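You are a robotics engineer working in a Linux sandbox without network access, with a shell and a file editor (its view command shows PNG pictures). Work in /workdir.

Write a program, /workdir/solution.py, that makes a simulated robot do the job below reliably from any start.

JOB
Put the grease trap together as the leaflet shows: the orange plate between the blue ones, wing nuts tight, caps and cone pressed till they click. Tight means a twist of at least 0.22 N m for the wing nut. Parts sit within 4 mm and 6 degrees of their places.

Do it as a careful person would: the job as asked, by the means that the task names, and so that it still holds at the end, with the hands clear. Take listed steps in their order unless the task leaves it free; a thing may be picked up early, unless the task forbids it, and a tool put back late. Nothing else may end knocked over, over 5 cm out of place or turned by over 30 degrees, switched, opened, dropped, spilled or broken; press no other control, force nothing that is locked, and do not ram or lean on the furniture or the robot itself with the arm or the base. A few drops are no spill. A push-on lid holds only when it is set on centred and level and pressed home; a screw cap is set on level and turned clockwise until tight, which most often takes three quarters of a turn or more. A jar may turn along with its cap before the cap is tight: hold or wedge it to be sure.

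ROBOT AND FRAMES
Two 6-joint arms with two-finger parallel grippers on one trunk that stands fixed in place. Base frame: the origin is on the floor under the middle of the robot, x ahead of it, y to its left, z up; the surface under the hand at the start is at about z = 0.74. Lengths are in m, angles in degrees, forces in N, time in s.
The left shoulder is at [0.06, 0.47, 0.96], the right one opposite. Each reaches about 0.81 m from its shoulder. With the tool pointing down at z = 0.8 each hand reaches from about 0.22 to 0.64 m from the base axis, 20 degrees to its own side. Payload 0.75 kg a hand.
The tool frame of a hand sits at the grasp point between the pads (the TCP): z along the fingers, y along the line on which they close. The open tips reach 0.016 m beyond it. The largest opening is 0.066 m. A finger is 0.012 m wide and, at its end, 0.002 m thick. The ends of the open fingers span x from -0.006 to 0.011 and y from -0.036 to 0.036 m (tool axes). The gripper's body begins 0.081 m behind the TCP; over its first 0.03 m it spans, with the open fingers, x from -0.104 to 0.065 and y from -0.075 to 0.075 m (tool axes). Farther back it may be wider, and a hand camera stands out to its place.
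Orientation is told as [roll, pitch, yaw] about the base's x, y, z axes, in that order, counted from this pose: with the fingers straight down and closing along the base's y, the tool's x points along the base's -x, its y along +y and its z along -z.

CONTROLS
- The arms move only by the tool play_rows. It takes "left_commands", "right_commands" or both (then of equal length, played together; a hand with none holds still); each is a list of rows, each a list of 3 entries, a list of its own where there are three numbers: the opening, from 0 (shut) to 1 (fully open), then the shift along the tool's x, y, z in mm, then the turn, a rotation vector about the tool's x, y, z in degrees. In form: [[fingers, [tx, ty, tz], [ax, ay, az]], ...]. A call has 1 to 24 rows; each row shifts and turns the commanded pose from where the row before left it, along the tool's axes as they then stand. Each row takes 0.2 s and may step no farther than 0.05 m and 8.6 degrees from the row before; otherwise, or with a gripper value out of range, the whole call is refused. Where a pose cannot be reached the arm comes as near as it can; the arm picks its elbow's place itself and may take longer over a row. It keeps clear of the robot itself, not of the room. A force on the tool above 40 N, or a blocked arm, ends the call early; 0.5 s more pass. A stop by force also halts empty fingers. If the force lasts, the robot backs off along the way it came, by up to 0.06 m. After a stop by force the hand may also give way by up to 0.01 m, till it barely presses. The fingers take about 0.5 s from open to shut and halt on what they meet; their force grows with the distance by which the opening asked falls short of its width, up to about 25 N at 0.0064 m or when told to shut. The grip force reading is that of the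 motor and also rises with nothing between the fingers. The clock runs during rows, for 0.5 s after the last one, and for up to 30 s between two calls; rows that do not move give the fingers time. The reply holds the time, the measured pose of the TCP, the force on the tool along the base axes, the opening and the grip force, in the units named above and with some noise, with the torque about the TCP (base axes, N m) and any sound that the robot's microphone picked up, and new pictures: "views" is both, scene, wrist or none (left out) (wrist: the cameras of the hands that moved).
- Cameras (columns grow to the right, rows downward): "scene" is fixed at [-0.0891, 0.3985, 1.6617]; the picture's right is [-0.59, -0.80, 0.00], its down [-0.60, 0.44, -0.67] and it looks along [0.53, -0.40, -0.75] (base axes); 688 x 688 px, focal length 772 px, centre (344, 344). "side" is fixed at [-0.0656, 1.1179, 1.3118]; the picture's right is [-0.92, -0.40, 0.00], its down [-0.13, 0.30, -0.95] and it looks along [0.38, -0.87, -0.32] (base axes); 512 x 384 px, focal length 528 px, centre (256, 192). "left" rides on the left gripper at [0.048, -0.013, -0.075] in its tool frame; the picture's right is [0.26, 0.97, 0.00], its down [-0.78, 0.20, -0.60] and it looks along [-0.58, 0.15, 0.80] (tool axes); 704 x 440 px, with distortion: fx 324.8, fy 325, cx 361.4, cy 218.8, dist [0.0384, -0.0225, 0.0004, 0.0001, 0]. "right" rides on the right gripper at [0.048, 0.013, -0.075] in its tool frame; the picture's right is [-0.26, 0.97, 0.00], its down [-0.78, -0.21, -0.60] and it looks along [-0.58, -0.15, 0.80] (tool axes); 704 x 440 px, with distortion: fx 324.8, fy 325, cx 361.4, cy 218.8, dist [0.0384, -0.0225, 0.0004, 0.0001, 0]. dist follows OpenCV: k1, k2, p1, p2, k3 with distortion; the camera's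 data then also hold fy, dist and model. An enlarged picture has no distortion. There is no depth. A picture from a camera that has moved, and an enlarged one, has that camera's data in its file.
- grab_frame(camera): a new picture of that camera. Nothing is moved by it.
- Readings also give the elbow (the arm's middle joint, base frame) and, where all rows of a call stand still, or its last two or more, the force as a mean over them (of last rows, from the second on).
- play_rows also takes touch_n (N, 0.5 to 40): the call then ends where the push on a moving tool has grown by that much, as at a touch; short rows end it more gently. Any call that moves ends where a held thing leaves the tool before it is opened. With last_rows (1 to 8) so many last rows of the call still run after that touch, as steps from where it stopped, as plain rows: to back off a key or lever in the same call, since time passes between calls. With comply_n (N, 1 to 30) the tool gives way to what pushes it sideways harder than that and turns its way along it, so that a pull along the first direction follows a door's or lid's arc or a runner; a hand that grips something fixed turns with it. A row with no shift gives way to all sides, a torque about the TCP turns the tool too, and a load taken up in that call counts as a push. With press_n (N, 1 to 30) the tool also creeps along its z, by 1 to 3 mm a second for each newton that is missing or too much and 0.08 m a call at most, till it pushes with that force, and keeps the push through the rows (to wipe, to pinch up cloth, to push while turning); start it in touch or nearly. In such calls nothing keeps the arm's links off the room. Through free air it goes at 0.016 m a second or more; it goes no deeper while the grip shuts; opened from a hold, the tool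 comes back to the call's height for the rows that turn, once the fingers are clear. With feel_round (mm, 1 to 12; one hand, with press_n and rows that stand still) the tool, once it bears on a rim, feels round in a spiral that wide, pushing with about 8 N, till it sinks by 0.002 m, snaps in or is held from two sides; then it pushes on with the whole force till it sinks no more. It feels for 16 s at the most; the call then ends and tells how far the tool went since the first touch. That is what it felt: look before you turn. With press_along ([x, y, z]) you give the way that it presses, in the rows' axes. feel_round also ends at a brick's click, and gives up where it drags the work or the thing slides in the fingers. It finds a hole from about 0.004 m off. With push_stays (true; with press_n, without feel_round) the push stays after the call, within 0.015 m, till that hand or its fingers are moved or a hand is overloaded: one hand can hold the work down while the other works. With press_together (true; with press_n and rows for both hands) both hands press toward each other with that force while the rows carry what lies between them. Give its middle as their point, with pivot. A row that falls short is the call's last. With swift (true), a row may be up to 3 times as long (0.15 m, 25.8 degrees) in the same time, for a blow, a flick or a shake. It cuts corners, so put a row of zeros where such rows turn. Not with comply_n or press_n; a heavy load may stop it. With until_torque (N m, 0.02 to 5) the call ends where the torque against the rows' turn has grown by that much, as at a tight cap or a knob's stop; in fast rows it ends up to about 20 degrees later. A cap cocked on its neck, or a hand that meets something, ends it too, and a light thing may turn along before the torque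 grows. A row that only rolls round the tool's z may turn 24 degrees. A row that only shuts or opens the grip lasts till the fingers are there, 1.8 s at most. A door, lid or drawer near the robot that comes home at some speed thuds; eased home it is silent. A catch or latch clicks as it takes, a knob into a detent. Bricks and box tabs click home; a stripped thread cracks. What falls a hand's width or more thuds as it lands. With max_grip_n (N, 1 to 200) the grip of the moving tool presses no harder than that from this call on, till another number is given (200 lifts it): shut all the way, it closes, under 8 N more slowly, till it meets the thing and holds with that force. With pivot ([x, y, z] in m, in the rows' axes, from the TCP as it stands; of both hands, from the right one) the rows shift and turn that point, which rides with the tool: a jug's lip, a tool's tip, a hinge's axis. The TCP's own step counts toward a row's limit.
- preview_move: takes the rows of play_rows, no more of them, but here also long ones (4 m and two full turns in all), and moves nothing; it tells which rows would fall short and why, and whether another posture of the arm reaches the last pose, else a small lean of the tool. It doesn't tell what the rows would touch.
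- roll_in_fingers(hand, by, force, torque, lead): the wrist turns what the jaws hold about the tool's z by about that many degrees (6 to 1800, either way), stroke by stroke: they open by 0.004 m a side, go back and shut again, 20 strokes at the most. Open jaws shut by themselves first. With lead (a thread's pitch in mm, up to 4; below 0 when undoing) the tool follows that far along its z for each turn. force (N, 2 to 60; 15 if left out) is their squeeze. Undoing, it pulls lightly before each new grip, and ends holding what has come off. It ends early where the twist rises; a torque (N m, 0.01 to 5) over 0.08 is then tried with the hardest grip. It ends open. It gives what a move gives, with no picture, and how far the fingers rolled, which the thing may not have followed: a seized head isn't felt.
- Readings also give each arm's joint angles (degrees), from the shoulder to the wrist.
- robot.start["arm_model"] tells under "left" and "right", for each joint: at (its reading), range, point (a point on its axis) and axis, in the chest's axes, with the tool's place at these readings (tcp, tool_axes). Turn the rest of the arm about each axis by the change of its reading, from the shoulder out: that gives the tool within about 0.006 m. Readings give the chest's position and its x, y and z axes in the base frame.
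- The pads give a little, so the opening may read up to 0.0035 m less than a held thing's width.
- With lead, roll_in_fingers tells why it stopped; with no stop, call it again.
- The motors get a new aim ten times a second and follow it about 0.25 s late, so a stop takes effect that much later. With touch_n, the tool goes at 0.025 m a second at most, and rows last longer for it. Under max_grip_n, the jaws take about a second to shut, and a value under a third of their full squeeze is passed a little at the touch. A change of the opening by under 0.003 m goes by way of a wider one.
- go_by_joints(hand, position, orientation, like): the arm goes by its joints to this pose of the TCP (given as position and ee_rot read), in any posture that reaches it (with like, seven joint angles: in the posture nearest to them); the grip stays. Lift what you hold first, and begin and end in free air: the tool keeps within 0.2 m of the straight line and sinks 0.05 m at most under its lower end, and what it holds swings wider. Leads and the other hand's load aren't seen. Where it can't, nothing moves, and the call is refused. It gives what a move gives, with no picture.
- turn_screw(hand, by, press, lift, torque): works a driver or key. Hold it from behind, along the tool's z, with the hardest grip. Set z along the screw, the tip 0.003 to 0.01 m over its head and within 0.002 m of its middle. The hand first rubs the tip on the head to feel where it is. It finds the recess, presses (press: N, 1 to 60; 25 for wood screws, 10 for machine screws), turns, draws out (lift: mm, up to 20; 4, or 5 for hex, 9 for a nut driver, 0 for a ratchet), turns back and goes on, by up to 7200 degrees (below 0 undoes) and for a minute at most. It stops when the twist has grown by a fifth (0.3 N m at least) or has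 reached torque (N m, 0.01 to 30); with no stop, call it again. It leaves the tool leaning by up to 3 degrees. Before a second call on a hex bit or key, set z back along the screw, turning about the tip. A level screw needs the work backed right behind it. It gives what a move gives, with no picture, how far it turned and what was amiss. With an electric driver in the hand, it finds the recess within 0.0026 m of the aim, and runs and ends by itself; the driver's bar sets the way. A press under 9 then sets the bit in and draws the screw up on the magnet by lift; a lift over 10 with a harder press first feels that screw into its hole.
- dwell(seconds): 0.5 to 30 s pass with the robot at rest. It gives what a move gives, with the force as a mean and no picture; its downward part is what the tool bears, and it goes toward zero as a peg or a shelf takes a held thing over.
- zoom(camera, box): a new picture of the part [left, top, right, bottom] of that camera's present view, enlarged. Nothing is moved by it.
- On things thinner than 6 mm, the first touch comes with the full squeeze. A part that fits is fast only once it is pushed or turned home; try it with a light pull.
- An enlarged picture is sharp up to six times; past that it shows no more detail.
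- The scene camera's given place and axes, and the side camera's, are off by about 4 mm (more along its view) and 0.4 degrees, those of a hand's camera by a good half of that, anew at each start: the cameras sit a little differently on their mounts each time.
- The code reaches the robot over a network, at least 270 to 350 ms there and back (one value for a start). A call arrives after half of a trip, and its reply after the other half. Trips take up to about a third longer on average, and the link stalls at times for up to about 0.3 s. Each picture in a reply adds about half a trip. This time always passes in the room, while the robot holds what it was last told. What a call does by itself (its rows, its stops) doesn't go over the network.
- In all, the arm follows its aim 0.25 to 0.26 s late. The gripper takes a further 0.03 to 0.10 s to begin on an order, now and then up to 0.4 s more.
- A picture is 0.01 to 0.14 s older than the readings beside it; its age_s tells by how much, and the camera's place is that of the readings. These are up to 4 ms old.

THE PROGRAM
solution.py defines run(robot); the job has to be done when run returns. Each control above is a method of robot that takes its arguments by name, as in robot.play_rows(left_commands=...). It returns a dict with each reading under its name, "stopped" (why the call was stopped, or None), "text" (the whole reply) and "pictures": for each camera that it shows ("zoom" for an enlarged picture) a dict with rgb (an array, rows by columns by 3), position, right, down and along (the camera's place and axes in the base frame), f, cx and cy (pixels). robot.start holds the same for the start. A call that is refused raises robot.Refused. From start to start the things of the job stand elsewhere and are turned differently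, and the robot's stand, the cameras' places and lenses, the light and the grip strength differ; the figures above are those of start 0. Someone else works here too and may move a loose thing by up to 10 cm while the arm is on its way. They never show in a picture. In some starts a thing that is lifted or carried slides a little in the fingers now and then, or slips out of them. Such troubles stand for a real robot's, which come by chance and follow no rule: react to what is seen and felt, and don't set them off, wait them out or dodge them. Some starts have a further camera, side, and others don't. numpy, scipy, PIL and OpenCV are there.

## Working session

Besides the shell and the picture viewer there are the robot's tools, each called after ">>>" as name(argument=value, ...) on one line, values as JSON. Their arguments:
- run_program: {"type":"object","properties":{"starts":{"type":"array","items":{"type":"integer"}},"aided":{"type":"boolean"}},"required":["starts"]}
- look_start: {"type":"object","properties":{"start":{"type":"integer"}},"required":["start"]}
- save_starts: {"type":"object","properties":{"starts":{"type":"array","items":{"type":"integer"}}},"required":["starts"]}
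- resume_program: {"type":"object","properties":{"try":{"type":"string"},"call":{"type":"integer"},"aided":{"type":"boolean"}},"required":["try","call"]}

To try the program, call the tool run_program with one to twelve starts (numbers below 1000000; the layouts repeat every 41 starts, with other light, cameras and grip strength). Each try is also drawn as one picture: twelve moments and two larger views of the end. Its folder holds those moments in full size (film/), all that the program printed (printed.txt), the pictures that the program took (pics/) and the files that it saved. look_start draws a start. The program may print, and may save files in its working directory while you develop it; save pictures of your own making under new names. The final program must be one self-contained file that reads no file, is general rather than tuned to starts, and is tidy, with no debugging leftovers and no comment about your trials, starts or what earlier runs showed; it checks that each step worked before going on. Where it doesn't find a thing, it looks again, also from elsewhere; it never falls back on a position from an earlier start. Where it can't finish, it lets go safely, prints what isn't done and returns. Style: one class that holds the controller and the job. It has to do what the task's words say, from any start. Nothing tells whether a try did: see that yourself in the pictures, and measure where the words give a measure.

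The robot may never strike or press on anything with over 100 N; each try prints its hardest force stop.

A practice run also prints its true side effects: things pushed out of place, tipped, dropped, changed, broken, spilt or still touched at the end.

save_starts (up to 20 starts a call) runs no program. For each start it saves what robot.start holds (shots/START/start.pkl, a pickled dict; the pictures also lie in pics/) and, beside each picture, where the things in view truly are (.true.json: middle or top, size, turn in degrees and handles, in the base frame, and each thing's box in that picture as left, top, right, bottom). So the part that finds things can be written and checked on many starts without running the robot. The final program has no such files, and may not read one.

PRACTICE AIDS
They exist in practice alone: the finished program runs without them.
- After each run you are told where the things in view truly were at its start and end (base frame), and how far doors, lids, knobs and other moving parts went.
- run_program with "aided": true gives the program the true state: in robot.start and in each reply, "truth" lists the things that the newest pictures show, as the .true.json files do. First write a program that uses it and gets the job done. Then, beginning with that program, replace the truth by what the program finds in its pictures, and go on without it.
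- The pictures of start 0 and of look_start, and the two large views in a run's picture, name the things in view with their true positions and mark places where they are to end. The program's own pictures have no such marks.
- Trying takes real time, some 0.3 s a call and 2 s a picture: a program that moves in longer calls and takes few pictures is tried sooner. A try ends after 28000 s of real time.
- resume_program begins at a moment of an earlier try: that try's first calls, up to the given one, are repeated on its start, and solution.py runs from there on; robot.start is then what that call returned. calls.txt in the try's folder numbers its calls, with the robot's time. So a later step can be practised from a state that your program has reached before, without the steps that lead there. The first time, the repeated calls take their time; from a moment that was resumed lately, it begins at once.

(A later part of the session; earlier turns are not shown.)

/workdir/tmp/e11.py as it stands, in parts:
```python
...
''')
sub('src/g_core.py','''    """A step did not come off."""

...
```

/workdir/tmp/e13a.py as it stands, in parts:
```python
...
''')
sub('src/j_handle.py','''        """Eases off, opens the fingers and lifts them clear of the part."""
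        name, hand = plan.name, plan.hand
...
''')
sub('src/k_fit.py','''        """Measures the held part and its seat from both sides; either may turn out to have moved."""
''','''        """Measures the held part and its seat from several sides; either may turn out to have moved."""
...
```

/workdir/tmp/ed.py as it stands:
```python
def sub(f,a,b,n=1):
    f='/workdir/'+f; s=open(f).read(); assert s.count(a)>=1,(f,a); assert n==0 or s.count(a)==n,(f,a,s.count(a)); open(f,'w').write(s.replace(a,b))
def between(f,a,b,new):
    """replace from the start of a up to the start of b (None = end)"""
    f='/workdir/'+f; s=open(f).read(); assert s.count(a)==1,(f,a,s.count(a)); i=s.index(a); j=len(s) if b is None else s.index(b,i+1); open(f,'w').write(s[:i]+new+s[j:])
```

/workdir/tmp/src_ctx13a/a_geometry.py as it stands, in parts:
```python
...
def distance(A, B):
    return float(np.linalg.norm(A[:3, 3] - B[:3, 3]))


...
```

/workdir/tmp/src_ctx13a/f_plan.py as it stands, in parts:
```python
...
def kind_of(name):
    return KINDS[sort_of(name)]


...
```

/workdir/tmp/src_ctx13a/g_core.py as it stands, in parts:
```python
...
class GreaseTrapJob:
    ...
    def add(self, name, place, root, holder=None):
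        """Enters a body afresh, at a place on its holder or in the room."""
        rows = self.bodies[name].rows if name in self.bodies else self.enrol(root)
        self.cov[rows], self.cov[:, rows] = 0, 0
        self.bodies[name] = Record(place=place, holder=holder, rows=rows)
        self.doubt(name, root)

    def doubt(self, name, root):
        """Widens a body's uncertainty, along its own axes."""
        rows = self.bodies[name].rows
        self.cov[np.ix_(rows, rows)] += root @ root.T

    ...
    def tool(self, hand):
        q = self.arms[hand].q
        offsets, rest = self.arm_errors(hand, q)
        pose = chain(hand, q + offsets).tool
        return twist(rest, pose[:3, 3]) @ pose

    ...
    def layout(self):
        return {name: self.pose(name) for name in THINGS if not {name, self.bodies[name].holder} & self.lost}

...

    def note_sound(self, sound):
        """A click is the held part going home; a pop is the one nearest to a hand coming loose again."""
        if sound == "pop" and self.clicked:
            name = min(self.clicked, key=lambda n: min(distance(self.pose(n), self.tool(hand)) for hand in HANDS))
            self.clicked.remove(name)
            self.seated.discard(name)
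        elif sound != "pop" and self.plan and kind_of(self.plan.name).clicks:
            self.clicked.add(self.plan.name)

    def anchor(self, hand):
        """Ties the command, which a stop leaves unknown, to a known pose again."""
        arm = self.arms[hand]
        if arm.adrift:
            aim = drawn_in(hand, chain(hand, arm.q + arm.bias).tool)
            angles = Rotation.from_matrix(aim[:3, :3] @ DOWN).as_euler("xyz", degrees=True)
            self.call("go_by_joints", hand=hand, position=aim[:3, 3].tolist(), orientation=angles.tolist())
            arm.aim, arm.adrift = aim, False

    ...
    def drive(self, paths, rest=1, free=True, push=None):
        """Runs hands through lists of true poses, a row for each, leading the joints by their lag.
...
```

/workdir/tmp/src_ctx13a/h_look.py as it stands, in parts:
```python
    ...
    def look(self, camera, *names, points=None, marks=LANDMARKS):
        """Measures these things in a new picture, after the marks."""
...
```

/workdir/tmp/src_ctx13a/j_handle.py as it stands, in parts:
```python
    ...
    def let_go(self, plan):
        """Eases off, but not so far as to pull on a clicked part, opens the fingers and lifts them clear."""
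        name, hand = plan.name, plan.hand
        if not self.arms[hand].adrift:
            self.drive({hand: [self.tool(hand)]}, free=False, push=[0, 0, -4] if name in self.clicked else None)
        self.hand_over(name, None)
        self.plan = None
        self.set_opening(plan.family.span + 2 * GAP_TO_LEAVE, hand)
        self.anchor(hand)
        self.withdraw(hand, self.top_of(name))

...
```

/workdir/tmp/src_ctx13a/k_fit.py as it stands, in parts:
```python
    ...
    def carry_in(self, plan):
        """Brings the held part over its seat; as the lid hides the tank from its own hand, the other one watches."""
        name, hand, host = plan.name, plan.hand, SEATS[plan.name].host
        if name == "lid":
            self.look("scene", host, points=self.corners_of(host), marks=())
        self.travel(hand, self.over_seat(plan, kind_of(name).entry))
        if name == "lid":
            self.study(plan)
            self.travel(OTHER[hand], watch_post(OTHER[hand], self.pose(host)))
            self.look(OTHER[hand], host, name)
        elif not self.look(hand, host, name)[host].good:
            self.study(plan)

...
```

```bash
cd /workdir/tmp; cat > e13b.py <<'E'
from ed import *
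between('src/g_core.py','    def note_sound(self, sound):','    def anchor(','''    def note_sound(self, sound):
        """A click is the push-on part nearest to a hand going home, and a pop is that part coming loose again."""
        gaps = {name: min(distance(pose, self.tool(hand)) for hand in HANDS)
                for name, pose in self.layout().items() if name in SEATS and kind_of(name).clicks}
        name = min((n for n in gaps if n in self.clicked or gaps[n] < 0.07), key=gaps.get, default=None)
        if sound == "pop":
            self.clicked.discard(name)
            self.seated.discard(name)
        elif name:
            self.clicked.add(name)

''')
sub('src/g_core.py','''        """Widens a body's uncertainty, along its own axes."""
        rows = self.bodies[name].rows
''','''        """Widens a body's uncertainty, along its own axes, or that of a hand where it now is."""
        rows = self.arms[name].local if name in HANDS else self.bodies[name].rows
''')
sub('src/k_fit.py','''            self.look(OTHER[hand], host, name)
''','''            self.doubt(OTHER[hand], 2 * LOCAL_ERROR)
            self.look(OTHER[hand], host, name, marks=())
''')
sub('src/j_handle.py','''        """Eases off, but not so far as to pull on a clicked part, opens the fingers and lifts them clear."""
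        name, hand = plan.name, plan.hand
        if not self.arms[hand].adrift:
            self.drive({hand: [self.tool(hand)]}, free=False, push=[0, 0, -4] if name in self.clicked else None)
''','''        """Eases off, to a light push where the part has clicked in, opens the fingers and lifts them clear."""
        name, hand = plan.name, plan.hand
        if not self.arms[hand].adrift:
            self.drive({hand: [self.tool(hand)]}, free=False, push=[0, 0, -PUSHES[0]] if name in self.clicked else None)
''')
E
python e13b.py; cd ..; grep -n "def distance" -A4 src/a_geometry.py; grep -n "self.clicked" src/*.py
```

```text
42:def distance(A, B):
43-    return float(np.linalg.norm(A[:3, 3] - B[:3, 3]))
44-
45-
46-def rotation(vector):
src/g_core.py:42:        self.threaded, self.clicked, self.seated = set(), set(), set()
src/g_core.py:167:        name = min((n for n in gaps if n in self.clicked or gaps[n] < 0.07), key=gaps.get, default=None)
src/g_core.py:169:            self.clicked.discard(name)
src/g_core.py:172:            self.clicked.add(name)
src/j_handle.py:107:            self.drive({hand: [self.tool(hand)]}, free=False, push=[0, 0, -PUSHES[0]] if name in self.clicked else None)
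src/k_fit.py:54:            if plan.name in self.clicked:
src/k_fit.py:66:        if name not in self.clicked and height > kind_of(name).home and not self.press_home(plan):
src/k_fit.py:70:            if name not in self.clicked:
src/k_fit.py:143:        if name not in self.clicked:
src/l_job.py:35:        if plan.name in self.clicked:
```

```bash
cd /workdir/tmp; cat > e13c.py <<'E'
from ed import *
between('src/g_core.py','    def note_sound(self, sound):','    def anchor(','''    def note_sound(self, sound):
        """A click is the push-on part at a hand going home; a pop is the nearest open to a hand coming loose again."""
        names = ("cone", "vent") if "lid" in self.seated else ("cap",)
        gaps = {name: min(distance(self.pose(name), self.tool(hand)) for hand in HANDS) for name in names}
        if sound == "pop":
            name = min(self.clicked & set(names), key=gaps.get, default=None)
            self.clicked.discard(name)
            self.seated.discard(name)
        else:
            self.clicked |= {name for name in names if gaps[name] < 0.07}

''')
sub('src/g_core.py',"a pop is the nearest open to a hand coming loose again","a pop is the one nearest to a hand coming loose again")
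sub('src/j_handle.py','''        if not self.arms[hand].adrift:
            self.drive({hand: [self.tool(hand)]}, free=False, push=[0, 0, -PUSHES[0]] if name in self.clicked else None)
''','''        if not self.arms[hand].adrift:
            push = [0, 0, -PUSHES[0]] if name in self.clicked else None
            self.drive({hand: [self.tool(hand)]}, free=False, push=push)
''')
E
python e13c.py; cd ..; OMP_NUM_THREADS=1 P=2 timeout 560 python dev/fake.py 1 0 0 0 1 2 3 | cut -c1-200; awk 'length>120' src/*.py; cp -r src tmp/src_ctx13b
```

```text
1/1 ok t1313 c605 p112 cpu16 >basket:l0 >pipe:r10 >cap:r10 >nut in:l20 >cone:r0 HAUL[0.38 0.02]@278
0/1 ok t1334 c621 p116 cpu18 >basket:l0 >pipe:r28 >cap:r10 >nut in:l0 >nut out:r20 >cone:r0 HAUL[0.38 0.02]@319
2/1 ok t1338 c623 p116 cpu19 >basket:l10 >pipe:l49 >cap:r20 >nut in:l20 >nut out:r20 >cone:r0 HAUL[0.39 0.02]@312
3/1 ok t1308 c603 p112 cpu19 >pipe:r35 >cap:r20 >nut in:l20 >nut out:r10 >cone:r0 HAUL[0.38 0.02]@267
ok 4.0 of 4 mean time 1323.4625000000003
```

>>> run_program(starts=[84,85,86,87,88,89,90,91,92,93])

```text
start 84: the program ran to its end; ended at 1438 s after 717 calls; force stops 0; side effects: none; picture: runs/045_start84/film.png
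truly, at the start (base frame, m): baffle plate middle [0.706, 0.263, 0.801], turned -124.0 degrees; weir plate middle [0.737, 0.309, 0.801], turned -124.0 degrees; baffle plate middle [0.675, 0.218, 0.801], turned -124.0 degrees; scrap basket middle [0.424, 0.034, 0.774], turned 0.0 degrees; standpipe middle [0.422, 0.212, 0.782], turned -23.0 degrees; trap lid middle [0.529, -0.429, 0.756], turned 5.0 degrees; pipe cap middle [0.451, -0.092, 0.748], turned 97.0 degrees; wing nut middle [0.36, -0.073, 0.752], turned -172.0 degrees; wing nut middle [0.344, -0.134, 0.752], turned -96.0 degrees; inlet cone middle [0.451, -0.178, 0.768], turned -69.0 degrees; vent cap middle [0.446, -0.296, 0.749], turned -93.0 degrees; grease trap tank middle [0.585, -0.05, 0.808], turned -90.0 degrees
truly, at the end (base frame, m): baffle plate middle [0.377, -0.035, 0.801], turned -91.0 degrees; weir plate middle [0.379, 0.015, 0.801], turned -91.0 degrees; baffle plate middle [0.38, 0.065, 0.801], turned -91.0 degrees; scrap basket middle [0.384, 0.115, 0.818], turned -92.0 degrees; standpipe middle [0.377, -0.078, 0.79], turned 44.0 degrees; trap lid middle [0.38, 0.021, 0.875], turned -91.0 degrees; pipe cap middle [0.377, -0.078, 0.83], turned -37.0 degrees; wing nut middle [0.382, 0.172, 0.876], turned 104.0 degrees; wing nut middle [0.376, -0.132, 0.876], turned -166.0 degrees; inlet cone middle [0.382, 0.114, 0.892], turned 140.0 degrees; vent cap middle [0.378, -0.077, 0.873], turned -60.0 degrees
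The grease trap is put together.

start 85: the program ran to its end; ended at 1539 s after 750 calls; force stops 0; side effects: none; picture: runs/045_start85/film.png
truly, at the start (base frame, m): baffle plate middle [0.634, 0.302, 0.801], turned -127.0 degrees; weir plate middle [0.666, 0.346, 0.801], turned -127.0 degrees; baffle plate middle [0.601, 0.258, 0.801], turned -127.0 degrees; scrap basket middle [0.454, 0.256, 0.774], turned 12.0 degrees; standpipe middle [0.37, 0.131, 0.782], turned -153.0 degrees; trap lid middle [0.451, -0.434, 0.756], turned 29.0 degrees; pipe cap middle [0.364, -0.033, 0.748], turned 130.0 degrees; wing nut middle [0.404, 0.031, 0.752], turned 151.0 degrees; wing nut middle [0.299, -0.136, 0.752], turned -84.0 degrees; inlet cone middle [0.388, -0.166, 0.768], turned -168.0 degrees; vent cap middle [0.322, -0.196, 0.749], turned 84.0 degrees; grease trap tank middle [0.535, -0.05, 0.808], turned -90.0 degrees
truly, at the end (base frame, m): baffle plate middle [0.374, -0.031, 0.801], turned -88.0 degrees; weir plate middle [0.373, 0.019, 0.801], turned -87.0 degrees; baffle plate middle [0.369, 0.07, 0.801], turned -87.0 degrees; scrap basket middle [0.369, 0.12, 0.818], turned -88.0 degrees; standpipe middle [0.376, -0.073, 0.79], turned 169.0 degrees; trap lid middle [0.372, 0.026, 0.875], turned -88.0 degrees; pipe cap middle [0.376, -0.073, 0.83], turned 123.0 degrees; wing nut middle [0.366, 0.177, 0.876], turned 137.0 degrees; wing nut middle [0.379, -0.127, 0.876], turned -162.0 degrees; inlet cone middle [0.368, 0.119, 0.892], turned -14.0 degrees; vent cap middle [0.375, -0.072, 0.873], turned -90.0 degrees
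The grease trap is put together.

start 86: the program ran to its end; ended at 1609 s after 792 calls; force stops 0; side effects: none; picture: runs/045_start86/film.png
truly, at the start (base frame, m): baffle plate middle [0.64, 0.284, 0.801], turned -61.0 degrees; weir plate middle [0.614, 0.333, 0.801], turned -61.0 degrees; baffle plate middle [0.666, 0.236, 0.801], turned -61.0 degrees; scrap basket middle [0.452, 0.21, 0.774], turned -17.0 degrees; standpipe middle [0.331, 0.138, 0.782], turned 7.0 degrees; trap lid middle [0.51, -0.42, 0.756], turned -34.0 degrees; pipe cap middle [0.391, 0.004, 0.748], turned 118.0 degrees; wing nut middle [0.302, 0.027, 0.752], turned -101.0 degrees; wing nut middle [0.307, -0.108, 0.752], turned -43.0 degrees; inlet cone middle [0.409, -0.148, 0.768], turned 83.0 degrees; vent cap middle [0.339, -0.173, 0.749], turned -94.0 degrees; grease trap tank middle [0.535, -0.05, 0.808], turned -90.0 degrees
truly, at the end (base frame, m): baffle plate middle [0.373, -0.031, 0.801], turned -88.0 degrees; weir plate middle [0.372, 0.018, 0.801], turned -88.0 degrees; baffle plate middle [0.371, 0.069, 0.801], turned -88.0 degrees; scrap basket middle [0.367, 0.119, 0.818], turned -89.0 degrees; standpipe middle [0.376, -0.074, 0.79], turned 43.0 degrees; trap lid middle [0.373, 0.026, 0.875], turned -88.0 degrees; pipe cap middle [0.376, -0.074, 0.83], turned 16.0 degrees; wing nut middle [0.367, 0.176, 0.876], turned -69.0 degrees; wing nut middle [0.377, -0.128, 0.876], turned -161.0 degrees; inlet cone middle [0.37, 0.119, 0.892], turned -105.0 degrees; vent cap middle [0.377, -0.072, 0.873], turned 73.0 degrees
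Setback: not where it was: basket
Setback: the basket has slid in the fingers
The grease trap is put together.

start 87: the program ran to its end; ended at 1579 s after 779 calls; force stops 0; side effects: none; picture: runs/045_start87/film.png
truly, at the start (base frame, m): baffle plate middle [0.546, 0.302, 0.801], turned -52.0 degrees; weir plate middle [0.512, 0.345, 0.801], turned -52.0 degrees; baffle plate middle [0.579, 0.258, 0.801], turned -52.0 degrees; scrap basket middle [0.328, 0.226, 0.774], turned 41.0 degrees; standpipe middle [0.371, 0.04, 0.782], turned -15.0 degrees; trap lid middle [0.45, -0.44, 0.756], turned 2.0 degrees; pipe cap middle [0.411, -0.036, 0.748], turned 86.0 degrees; wing nut middle [0.311, -0.034, 0.752], turned -74.0 degrees; wing nut middle [0.294, -0.15, 0.752], turned -72.0 degrees; inlet cone middle [0.39, -0.17, 0.768], turned 83.0 degrees; vent cap middle [0.401, -0.265, 0.749], turned 10.0 degrees; grease trap tank middle [0.535, -0.05, 0.808], turned -90.0 degrees
truly, at the end (base frame, m): baffle plate middle [0.373, -0.034, 0.801], turned -87.0 degrees; weir plate middle [0.369, 0.017, 0.801], turned -88.0 degrees; baffle plate middle [0.368, 0.066, 0.801], turned -88.0 degrees; scrap basket middle [0.366, 0.117, 0.818], turned -88.0 degrees; standpipe middle [0.374, -0.077, 0.79], turned -177.0 degrees; trap lid middle [0.37, 0.022, 0.875], turned -87.0 degrees; pipe cap middle [0.374, -0.077, 0.83], turned 47.0 degrees; wing nut middle [0.364, 0.173, 0.876], turned 89.0 degrees; wing nut middle [0.376, -0.131, 0.876], turned -159.0 degrees; inlet cone middle [0.366, 0.115, 0.892], turned -83.0 degrees; vent cap middle [0.375, -0.076, 0.873], turned 43.0 degrees
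Setback: not where it was: cap
Setback: not where it was: vent
The grease trap is put together.

start 88: the program ran to its end; ended at 1431 s after 726 calls; force stops 0; side effects: none; picture: runs/045_start88/film.png
truly, at the start (base frame, m): baffle plate middle [0.629, 0.271, 0.801], turned -109.0 degrees; weir plate middle [0.647, 0.323, 0.801], turned -109.0 degrees; baffle plate middle [0.611, 0.22, 0.801], turned -109.0 degrees; scrap basket middle [0.416, 0.144, 0.774], turned 176.0 degrees; standpipe middle [0.399, -0.236, 0.782], turned 67.0 degrees; trap lid middle [0.576, -0.453, 0.756], turned -175.0 degrees; pipe cap middle [0.501, -0.068, 0.748], turned -119.0 degrees; wing nut middle [0.42, -0.048, 0.752], turned -119.0 degrees; wing nut middle [0.407, -0.176, 0.752], turned 16.0 degrees; inlet cone middle [0.48, -0.152, 0.768], turned 97.0 degrees; vent cap middle [0.591, -0.264, 0.749], turned 78.0 degrees; grease trap tank middle [0.635, -0.05, 0.808], turned -90.0 degrees
truly, at the end (base frame, m): baffle plate middle [0.425, -0.027, 0.801], turned -90.0 degrees; weir plate middle [0.423, 0.024, 0.801], turned -90.0 degrees; baffle plate middle [0.425, 0.074, 0.801], turned -90.0 degrees; scrap basket middle [0.423, 0.122, 0.818], turned 90.0 degrees; standpipe middle [0.425, -0.07, 0.79], turned -50.0 degrees; trap lid middle [0.424, 0.029, 0.875], turned -90.0 degrees; pipe cap middle [0.425, -0.07, 0.83], turned 114.0 degrees; wing nut middle [0.423, 0.181, 0.876], turned 121.0 degrees; wing nut middle [0.425, -0.123, 0.876], turned -163.0 degrees; inlet cone middle [0.424, 0.122, 0.892], turned -1.0 degrees; vent cap middle [0.425, -0.069, 0.873], turned 81.0 degrees
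The grease trap is put together.

start 89: the program ran to its end; ended at 1396 s after 724 calls; force stops 0; side effects: none; picture: runs/045_start89/film.png
truly, at the start (base frame, m): baffle plate middle [0.649, 0.159, 0.801], turned -113.0 degrees; weir plate middle [0.671, 0.21, 0.801], turned -113.0 degrees; baffle plate middle [0.628, 0.109, 0.801], turned -113.0 degrees; scrap basket middle [0.414, 0.136, 0.774], turned -68.0 degrees; standpipe middle [0.314, -0.321, 0.782], turned 70.0 degrees; trap lid middle [0.47, -0.544, 0.756], turned 23.0 degrees; pipe cap middle [0.396, -0.099, 0.748], turned 114.0 degrees; wing nut middle [0.327, -0.07, 0.752], turned -107.0 degrees; wing nut middle [0.308, -0.214, 0.752], turned -28.0 degrees; inlet cone middle [0.415, -0.279, 0.768], turned 89.0 degrees; vent cap middle [0.386, -0.366, 0.749], turned 70.0 degrees; grease trap tank middle [0.535, -0.15, 0.808], turned -90.0 degrees; grease trap leaflet middle [0.811, -0.437, 0.873], turned -89.0 degrees
truly, at the end (base frame, m): baffle plate middle [0.387, -0.032, 0.801], turned -90.0 degrees; weir plate middle [0.387, 0.018, 0.801], turned -90.0 degrees; baffle plate middle [0.387, 0.068, 0.801], turned -90.0 degrees; scrap basket middle [0.385, 0.118, 0.818], turned -90.0 degrees; standpipe middle [0.387, -0.074, 0.79], turned -7.0 degrees; trap lid middle [0.387, 0.025, 0.875], turned -90.0 degrees; pipe cap middle [0.387, -0.074, 0.83], turned -35.0 degrees; wing nut middle [0.385, 0.176, 0.876], turned -76.0 degrees; wing nut middle [0.387, -0.128, 0.876], turned -141.0 degrees; inlet cone middle [0.387, 0.118, 0.892], turned -77.0 degrees; vent cap middle [0.388, -0.073, 0.873], turned 96.0 degrees
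Setback: the nut in has slid in the fingers
Setback: the nut in has slid in the fingers
The grease trap is put together.

start 90: the program ran to its end; ended at 1605 s after 790 calls; force stops 4, the hardest at 40 N; side effects: none; picture: runs/045_start90/film.png
truly, at the start (base frame, m): baffle plate middle [0.587, 0.217, 0.801], turned -96.0 degrees; weir plate middle [0.593, 0.272, 0.801], turned -96.0 degrees; baffle plate middle [0.582, 0.163, 0.801], turned -96.0 degrees; scrap basket middle [0.447, 0.005, 0.774], turned 29.0 degrees; standpipe middle [0.429, 0.159, 0.782], turned 149.0 degrees; trap lid middle [0.555, -0.473, 0.756], turned -161.0 degrees; pipe cap middle [0.516, -0.127, 0.748], turned 84.0 degrees; wing nut middle [0.419, -0.146, 0.752], turned 39.0 degrees; wing nut middle [0.427, -0.209, 0.752], turned -52.0 degrees; inlet cone middle [0.498, -0.195, 0.768], turned -90.0 degrees; vent cap middle [0.445, -0.27, 0.749], turned 111.0 degrees; grease trap tank middle [0.635, -0.1, 0.808], turned -90.0 degrees
truly, at the end (base frame, m): baffle plate middle [0.43, -0.069, 0.801], turned -91.0 degrees; weir plate middle [0.431, -0.019, 0.801], turned -91.0 degrees; baffle plate middle [0.431, 0.032, 0.801], turned -91.0 degrees; scrap basket middle [0.434, 0.081, 0.818], turned 88.0 degrees; standpipe middle [0.427, -0.112, 0.79], turned 104.0 degrees; trap lid middle [0.43, -0.014, 0.875], turned -91.0 degrees; wing nut middle [0.433, 0.139, 0.876], turned 123.0 degrees; wing nut middle [0.427, -0.165, 0.876], turned 28.0 degrees; inlet cone middle [0.432, 0.079, 0.892], turned 30.0 degrees; vent cap middle [0.428, -0.112, 0.873], turned 170.0 degrees
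Setback: not where it was: cone
The grease trap is put together.

start 91: the program ran to its end; ended at 1640 s after 785 calls; force stops 0; side effects: none; picture: runs/045_start91/film.png
truly, at the start (base frame, m): baffle plate middle [0.611, 0.307, 0.801], turned -106.0 degrees; weir plate middle [0.626, 0.36, 0.801], turned -106.0 degrees; baffle plate middle [0.595, 0.254, 0.801], turned -106.0 degrees; scrap basket middle [0.405, 0.114, 0.774], turned -48.0 degrees; standpipe middle [0.429, 0.311, 0.782], turned 156.0 degrees; trap lid middle [0.534, -0.36, 0.756], turned 4.0 degrees; pipe cap middle [0.455, -0.048, 0.748], turned 96.0 degrees; wing nut middle [0.364, -0.004, 0.752], turned -92.0 degrees; wing nut middle [0.333, -0.119, 0.752], turned -77.0 degrees; inlet cone middle [0.441, -0.123, 0.768], turned 74.0 degrees; vent cap middle [0.507, -0.222, 0.749], turned -159.0 degrees; grease trap tank middle [0.585, 0.0, 0.808], turned -90.0 degrees
truly, at the end (base frame, m): baffle plate middle [0.38, -0.035, 0.801], turned -91.0 degrees; weir plate middle [0.381, 0.015, 0.801], turned -91.0 degrees; baffle plate middle [0.382, 0.064, 0.801], turned -91.0 degrees; scrap basket middle [0.384, 0.115, 0.818], turned -91.0 degrees; standpipe middle [0.378, -0.079, 0.79], turned -165.0 degrees; trap lid middle [0.381, 0.021, 0.875], turned -91.0 degrees; pipe cap middle [0.378, -0.079, 0.83], turned 59.0 degrees; wing nut middle [0.382, 0.172, 0.876], turned 101.0 degrees; wing nut middle [0.377, -0.132, 0.876], turned -138.0 degrees; inlet cone middle [0.383, 0.114, 0.892], turned -155.0 degrees; vent cap middle [0.379, -0.077, 0.873], turned -123.0 degrees
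Setback: the pipe doesn't go into its place
The grease trap is put together.

start 92: the program ran to its end; ended at 352 s after 170 calls; force stops 0; side effects: none; picture: runs/045_start92/film.png
truly, at the start (base frame, m): baffle plate middle [0.731, 0.295, 0.801], turned -129.0 degrees; weir plate middle [0.765, 0.338, 0.801], turned -129.0 degrees; baffle plate middle [0.696, 0.252, 0.801], turned -129.0 degrees; scrap basket middle [0.506, 0.297, 0.774], turned -96.0 degrees; standpipe middle [0.372, -0.185, 0.782], turned 33.0 degrees; trap lid middle [0.544, -0.35, 0.756], turned -16.0 degrees; pipe cap middle [0.452, -0.046, 0.748], turned 172.0 degrees; wing nut middle [0.467, 0.031, 0.752], turned -103.0 degrees; wing nut middle [0.363, 0.011, 0.752], turned 56.0 degrees; inlet cone middle [0.447, -0.13, 0.768], turned 100.0 degrees; vent cap middle [0.348, -0.065, 0.749], turned 130.0 degrees; grease trap tank middle [0.585, 0.0, 0.808], turned -90.0 degrees
truly, at the end (base frame, m): baffle plate middle [0.731, 0.295, 0.801], turned -129.0 degrees; weir plate middle [0.765, 0.338, 0.801], turned -129.0 degrees; baffle plate middle [0.696, 0.252, 0.801], turned -129.0 degrees; scrap basket middle [0.506, 0.297, 0.774], turned -96.0 degrees; standpipe middle [0.372, -0.185, 0.782], turned 33.0 degrees; trap lid middle [0.544, -0.35, 0.756], turned -16.0 degrees; pipe cap middle [0.422, -0.494, 0.748], turned 11.0 degrees; wing nut middle [0.411, -0.002, 0.75], turned 46.0 degrees; wing nut middle [0.432, 0.426, 0.752], turned -180.0 degrees; inlet cone middle [0.544, -0.534, 0.768], turned 75.0 degrees; vent cap middle [0.506, -0.211, 0.749], turned -9.0 degrees
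Setback: the part has slipped out of the fingers
Setback: there is no room for the nut out
Setback: there is no room for the nut out
Setback: there is no room for the nut out
Setback: there is no room for the nut out
Setback: there is no room for the nut out
Setback: there is no room for the nut out
Setback: there is no room for the nut out
Setback: there is no room for the nut out
Setback: there is no room for the nut out
Setback: there is no room for the nut out
Setback: there is no room for the nut out
Setback: there is no room for the nut out
Setback: there is no room for the nut out
Setback: there is no room for the nut out
Setback: there is no room for the nut out
Setback: there is no room for the nut out
Not done: basket, baffle in, baffle out, weir, pipe, cap, lid, nut in, nut out, cone, vent

start 93: the program ran to its end; ended at 2175 s after 1063 calls; force stops 0; side effects: none; picture: runs/045_start93/film.png
truly, at the start (base frame, m): baffle plate middle [0.61, 0.299, 0.801], turned -61.0 degrees; weir plate middle [0.584, 0.347, 0.801], turned -61.0 degrees; baffle plate middle [0.636, 0.25, 0.801], turned -61.0 degrees; scrap basket middle [0.35, 0.004, 0.774], turned -101.0 degrees; standpipe middle [0.416, 0.254, 0.782], turned -77.0 degrees; trap lid middle [0.438, -0.452, 0.756], turned -170.0 degrees; pipe cap middle [0.387, -0.094, 0.748], turned 105.0 degrees; wing nut middle [0.317, -0.089, 0.752], turned -80.0 degrees; wing nut middle [0.307, -0.153, 0.752], turned -71.0 degrees; inlet cone middle [0.395, -0.167, 0.768], turned 86.0 degrees; vent cap middle [0.366, -0.268, 0.749], turned 58.0 degrees; grease trap tank middle [0.535, -0.05, 0.808], turned -90.0 degrees
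truly, at the end (base frame, m): baffle plate middle [0.372, -0.036, 0.801], turned -90.0 degrees; weir plate middle [0.373, 0.014, 0.801], turned -90.0 degrees; baffle plate middle [0.373, 0.064, 0.801], turned -90.0 degrees; scrap basket middle [0.375, 0.115, 0.818], turned -90.0 degrees; standpipe middle [0.372, -0.079, 0.79], turned -76.0 degrees; trap lid middle [0.372, 0.019, 0.875], turned -90.0 degrees; pipe cap middle [0.372, -0.079, 0.83], turned -59.0 degrees; wing nut middle [0.372, 0.171, 0.876], turned -43.0 degrees; wing nut middle [0.371, -0.133, 0.876], turned -152.0 degrees; inlet cone middle [0.372, 0.112, 0.892], turned -57.0 degrees; vent cap middle [0.371, -0.079, 0.873], turned 84.0 degrees
Setback: the fingers missed the pipe
Setback: not where it was: pipe
Setback: not where it was: pipe
Setback: that wasn't the pipe
Setback: that wasn't the pipe
Setback: that wasn't the pipe
Setback: the nut in has slid in the fingers
Setback: the nut in has slid in the fingers
The grease trap is put together.
```

```bash
cd /workdir; awk '/slipped/{f=1} f{print; n++} n>70{exit}' runs/045_start92/log.txt | cut -c1-190; ls runs/045_start92/ | head -80
```

```text
[82 t170 r338] SETBACK the part has slipped out of the fingers
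[83 t172 r340] CHECKPOINT setback
[83 t172 r340] RECOVER
[86 t175 r343]  drive r  1 to [0.46 0.04 0.89] miss [-0.01 -0.    0.22] [0.1 0.  0.1] F [ 4.1  5.  -1.1] op 0.0 {'free': False}
[87 t177 r345]  opening 8.0 [7.9]
[88 t179 r348]  drive r  5 to [0.46 0.04 0.92] miss [ 0.11  0.47 -0.18] [ 0.3  0.  -0.1] F [ 1.4  1.6 -4.7] op 7.9 
[89 t181 r350]  drive r  3 to [0.46 0.04 0.94] miss [ 0.54 -0.01  7.08] [ 0.5 -0.3 -0.5] F [-2.2 -3.5 -4.8] op 65.7 {'rest': 2}
[89 t181 r350] FIND {'nut out'}
[91 t190 r360]  drive r 34 to [ 0.25 -0.54  0.96] miss [-0.93 -1.66  2.4 ] [-0.8 -0.6  0. ] F [ 0.4 -0.6  4.1] op 65.7 {'rest': 2}
[92 t190 r362] picture v027_scene.jpg
[92 t190 r362]    tank       ok  m0.77 n569 s2 step [ 0.08  0.13 -0.21] [ 0.05 -0.09  0.07] 
[92 t190 r362]    rack       ok  m0.69 n279 s1 step [-0.27  0.01 -0.1 ] [-0.01 -0.03  0.01] 
[92 t190 r362]    lid        ok  m0.80 n247 s0 step [-0.02 -0.01  0.01] [-0.02 -0.05 -0.06] 
[93 t190 r365] picture v028_scene.jpg
[94 t190 r371] picture v029_scene.jpg
[95 t190 r373] picture v030_scene.jpg
[95 t190 r373]    nut out    ok  m0.82 n221 s0 step [ 0.02 -0.05 -0.07] [-0.04  0.03 -0.01] 
[97 t204 r386]  drive l 40 to [0.38 0.05 0.9 ] miss [ 1.39  1.61 -6.85] [0.5 0.9 0.3] F [-8.  11.2  0.1] op 66.0 {'rest': 2}
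[98 t204 r388] picture v031_left.jpg
[98 t204 r388]    lid        ok  m0.78 n335 s1 step [0.54 0.86 0.5 ] [-0.12  0.1   0.16] 
[98 t204 r388]    tank       ok  m0.84 n166 s2 step [-0.22  0.14  1.2 ] [ 0.06 -0.09 -0.03] 
[98 t204 r389]    nut out    ok  m0.71 n102 s3 step [-0.32  1.02  1.19] [-2.71  2.13 -0.81] 
[98 t204 r389] TAKE cone right tilt 0 cost 0.0
[100 t215 r403]  drive l 39 to [0.14 0.65 0.96] miss [-0.04  1.11  2.67] [ 0.9 -0.  -0.2] F [3.  5.  1.3] op 66.0 {'rest': 2}
[101 t221 r409]  drive r 21 to [ 0.46 -0.12  0.85] miss [-1.86 -0.84 -6.13] [-0.5  0.7 -0.2] F [-7.8 -7.6  0.8] op 65.7 {'rest': 2}
[102 t221 r411] picture v032_right.jpg
[102 t221 r411]    lid        ok  m0.93 n186 s0 step [-0.12 -0.14  0.02] [-0.14  0.08 -0.  ] 
[102 t221 r411]    tank       ok  m0.84 n165 s2 step [ 0.19 -0.62  0.33] [ 0.08  0.07 -0.12] 
[102 t221 r411]    cone       ok  m0.88 n330 s1 step [-0.33 -0.13  0.16] [ 0.02 -0.05 -0.06] 
[102 t221 r411]    nut out    ok  m0.73 n56 s3 step [-0.45 -0.33 -0.11] [ 0.65  0.79 -0.22] 
[103 t223 r413]  drive r  3 to [ 0.46 -0.12  0.82] miss [-0.54  0.26 -1.44] [-0.2 -0.   0.5] F [2.7 1.8 3.5] op 65.7 
[104 t225 r416]  drive r  4 to [ 0.46 -0.12  0.79] miss [-1.61 -0.   -0.59] [-0.   0.2  0.3] F [1.2 1.6 2.9] op 65.7 
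[105 t226 r417]  drive r  1 to [ 0.46 -0.12  0.79] miss [ 0.18 -0.32 -1.37] [-0.1 -0.2 -0.1] F [-4.2 -5.2 -0.4] op 65.7 
[106 t228 r420]  opening 0 [50.9]
[107 t230 r423]  drive r  4 to [ 0.46 -0.12  0.82] miss [ 0.69  0.34 -1.41] [ 0.2 -0.1 -0.2] F [-0.3  0.2 -5.9] op 50.9 {'rest': 2}
[108 t230 r426] picture v033_right.jpg
[108 t230 r426]    lid        ok  m0.92 n185 s1 step [-0.16 -0.11 -0.22] [-0.14  0.08 -0.03] 
[108 t230 r426]    cone       ok  m0.77 n392 s1 step [-0.25 -0.14  0.85] [0.09 0.09 0.07] 
[108 t230 r426] SET DOWN cone right [ 0.55 -0.53  0.74]
[110 t237 r440]  drive r 24 to [ 0.55 -0.53  0.82] miss [-0.58 -2.03  2.37] [-0.  -0.  -0.1] F [ 2.5 -0.4  3.3] op 49.6 {'rest': 2}
[111 t237 r441] picture v034_right.jpg
[111 t237 r442]    cone       ok  m0.82 n380 s2 step [-0.17  0.05 -0.54] [ 0.02 -0.05 -0.02] 
[112 t239 r445]  drive r  2 to [ 0.55 -0.53  0.81] miss [-0.56  0.08 -0.63] [ 0.1  0.2 -0.2] F [-2.4  0.   3.6] op 49.6 
[113 t241 r447]  drive r  2 to [ 0.55 -0.53  0.79] miss [ 1.56 -0.06  0.97] [ 0.  -0.3  0.2] F [2.6 0.9 2.4] op 49.6 
[114 t242 r449]  drive r  1 to [ 0.55 -0.53  0.79] miss [0.85 0.03 0.6 ] [ 0.  -0.3  0.2] F [ 2.2 -0.1  2.6] op 49.6 {'free': False}
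[115 t243 r451]  drive r  1 to [ 0.55 -0.53  0.79] miss [0.74 0.01 1.51] [ 0.  -0.3  0.2] F [1.1 0.9 3. ] op 49.6 {'free': False}
[116 t244 r453]  drive r  1 to [ 0.55 -0.53  0.78] miss [0.74 0.01 4.01] [ 0.  -0.3  0.2] F [-3.4  0.4  7.3] op 49.6 {'free': False}
[117 t246 r455]  drive r  1 to [ 0.56 -0.53  0.79] miss [ 0.1 -0.  -0.2] [-0. -0. -0.] F [ 3.9  0.2 -2.4] op 49.6 {'free': False, 'push': None}
[118 t247 r458]  opening 60.0 [60.4]
[119 t250 r460]  drive r  7 to [ 0.56 -0.53  0.82] miss [-0.65  0.01 -0.58] [0.1 0.2 0. ] F [ 0.4 -0.3 -5.2] op 60.4 
[120 t252 r462]  drive r  3 to [ 0.56 -0.53  0.84] miss [-0.43 -0.28 -0.34] [ 0.  -0.3  0. ] F [ 0.3  0.2 -4.8] op 65.9 {'rest': 2}
[121 t252 r464] picture v035_right.jpg
[121 t252 r464]    lid        ok  m0.94 n102 s1 step [-1.7   0.36 -0.39] [ 0.08  0.15 -0.01] 
[121 t252 r464]    cone       ok  m0.83 n330 s1 step [ 1.56 -0.73 -0.04] [ 0.02 -0.19 -0.36] 
[121 t252 r465] TAKE vent right tilt 0 cost 0.4
[122 t259 r473]  drive r 22 to [ 0.35 -0.06  0.81] miss [0.49 0.31 0.29] [ 0.3  0.2 -0.2] F [-6.1 -8.4  1. ] op 65.9 {'rest': 2}
[123 t259 r475] picture v036_right.jpg
[123 t259 r475]    vent       ok  m0.87 n164 s10 step [ 0.26 -0.93  0.25] [-0.56  0.79 -0.06] 
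[123 t259 r475]    pipe       ok  m0.71 n33 s2 step [ 0.08  0.29 -0.66] [0.24 0.04 0.05] 
[123 t259 r475]    nut out    ok  m0.82 n106 s5 step [-0.7  -0.21  2.7 ] [ 2.7  -3.79  0.53] 
[124 t261 r477]  drive r  3 to [ 0.35 -0.06  0.78] miss [-1.02 -0.85 -0.13] [-0.4  0.2  0.1] F [-2.8 -4.3  2.9] op 50.1 
[125 t263 r478]  drive r  3 to [ 0.35 -0.06  0.76] miss [-0.07  0.49  0.85] [-0.1  0.1  0.1] F [-0.2  1.3  2.9] op 50.1 
[126 t264 r481]  opening 0 [34.7]
[127 t267 r485]  drive r  5 to [ 0.35 -0.06  0.79] miss [-0.42  0.28 -1.9 ] [ 0.   0.1 -0.1] F [ 0.5  0.6 -7.1] op 34.7 {'rest': 2}
[128 t267 r486] picture v037_right.jpg
[128 t267 r486]    vent       ok  m0.91 n136 s1 step [-0.63 -0.47 -0.84] [-0.8   0.94 -0.23] 
[128 t267 r486] SET DOWN vent right [ 0.51 -0.21  0.74]
[130 t277 r503]  drive r 35 to [ 0.51 -0.21  0.8 ] miss [-1.18  0.89  1.3 ] [ 0.   0.2 -0.2] F [2.1 1.3 3.1] op 34.7 {'rest': 2}
[131 t277 r504] picture v038_right.jpg
[131 t277 r504]    lid        ok  m0.69 n264 s2 step [-0.73  1.21  0.57] [-0.14  0.02 -0.07] 
[131 t277 r505]    vent       ok  m0.80 n133 s1 step [-0.02  0.1   0.33] [-0.08  0.01  0.12] 
calls.txt
cp_141_t293.4_setback.json
cp_141_t293.4_setback.pkl
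cp_146_t301.8_setback.json
cp_146_t301.8_setback.pkl
cp_151_t310.0_setback.json
cp_151_t310.0_setback.pkl
cp_156_t318.3_setback.json
cp_156_t318.3_setback.pkl
cp_157_t320.5_setback.json
cp_157_t320.5_setback.pkl
cp_158_t322.7_setback.json
cp_158_t322.7_setback.pkl
cp_159_t324.9_setback.json
cp_159_t324.9_setback.pkl
cp_160_t327.2_setback.json
cp_160_t327.2_setback.pkl
cp_161_t329.4_setback.json
cp_161_t329.4_setback.pkl
cp_162_t331.6_setback.json
cp_162_t331.6_setback.pkl
cp_163_t333.8_setback.json
cp_163_t333.8_setback.pkl
cp_164_t336.1_setback.json
cp_164_t336.1_setback.pkl
cp_165_t338.3_setback.json
cp_165_t338.3_setback.pkl
cp_166_t340.5_setback.json
cp_166_t340.5_setback.pkl
cp_167_t342.8_setback.json
cp_167_t342.8_setback.pkl
cp_168_t345.0_setback.json
cp_168_t345.0_setback.pkl
cp_20_t33.8_surveyed.json
cp_20_t33.8_surveyed.pkl
cp_83_t171.7_setback.json
cp_83_t171.7_setback.pkl
film
film.png
log.txt
pics
printed.txt
solution.py
v001_left.jpg
v002_right.jpg
v003_scene.jpg
v004_scene.jpg
v005_scene.jpg
v006_scene.jpg
v007_scene.jpg
v008_scene.jpg
v009_scene.jpg
v010_scene.jpg
v011_scene.jpg
v012_scene.jpg
v013_scene.jpg
v014_scene.jpg
v015_right.jpg
v016_right.jpg
v017_right.jpg
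v018_right.jpg
v019_right.jpg
v020_left.jpg
v021_left.jpg
v022_left.jpg
v023_left.jpg
v024_left.jpg
v025_right.jpg
v026_right.jpg
v027_scene.jpg
v028_scene.jpg
v029_scene.jpg
v030_scene.jpg
v031_left.jpg
v032_right.jpg
v033_right.jpg
v034_right.jpg
v035_right.jpg
v036_right.jpg
v037_right.jpg
```

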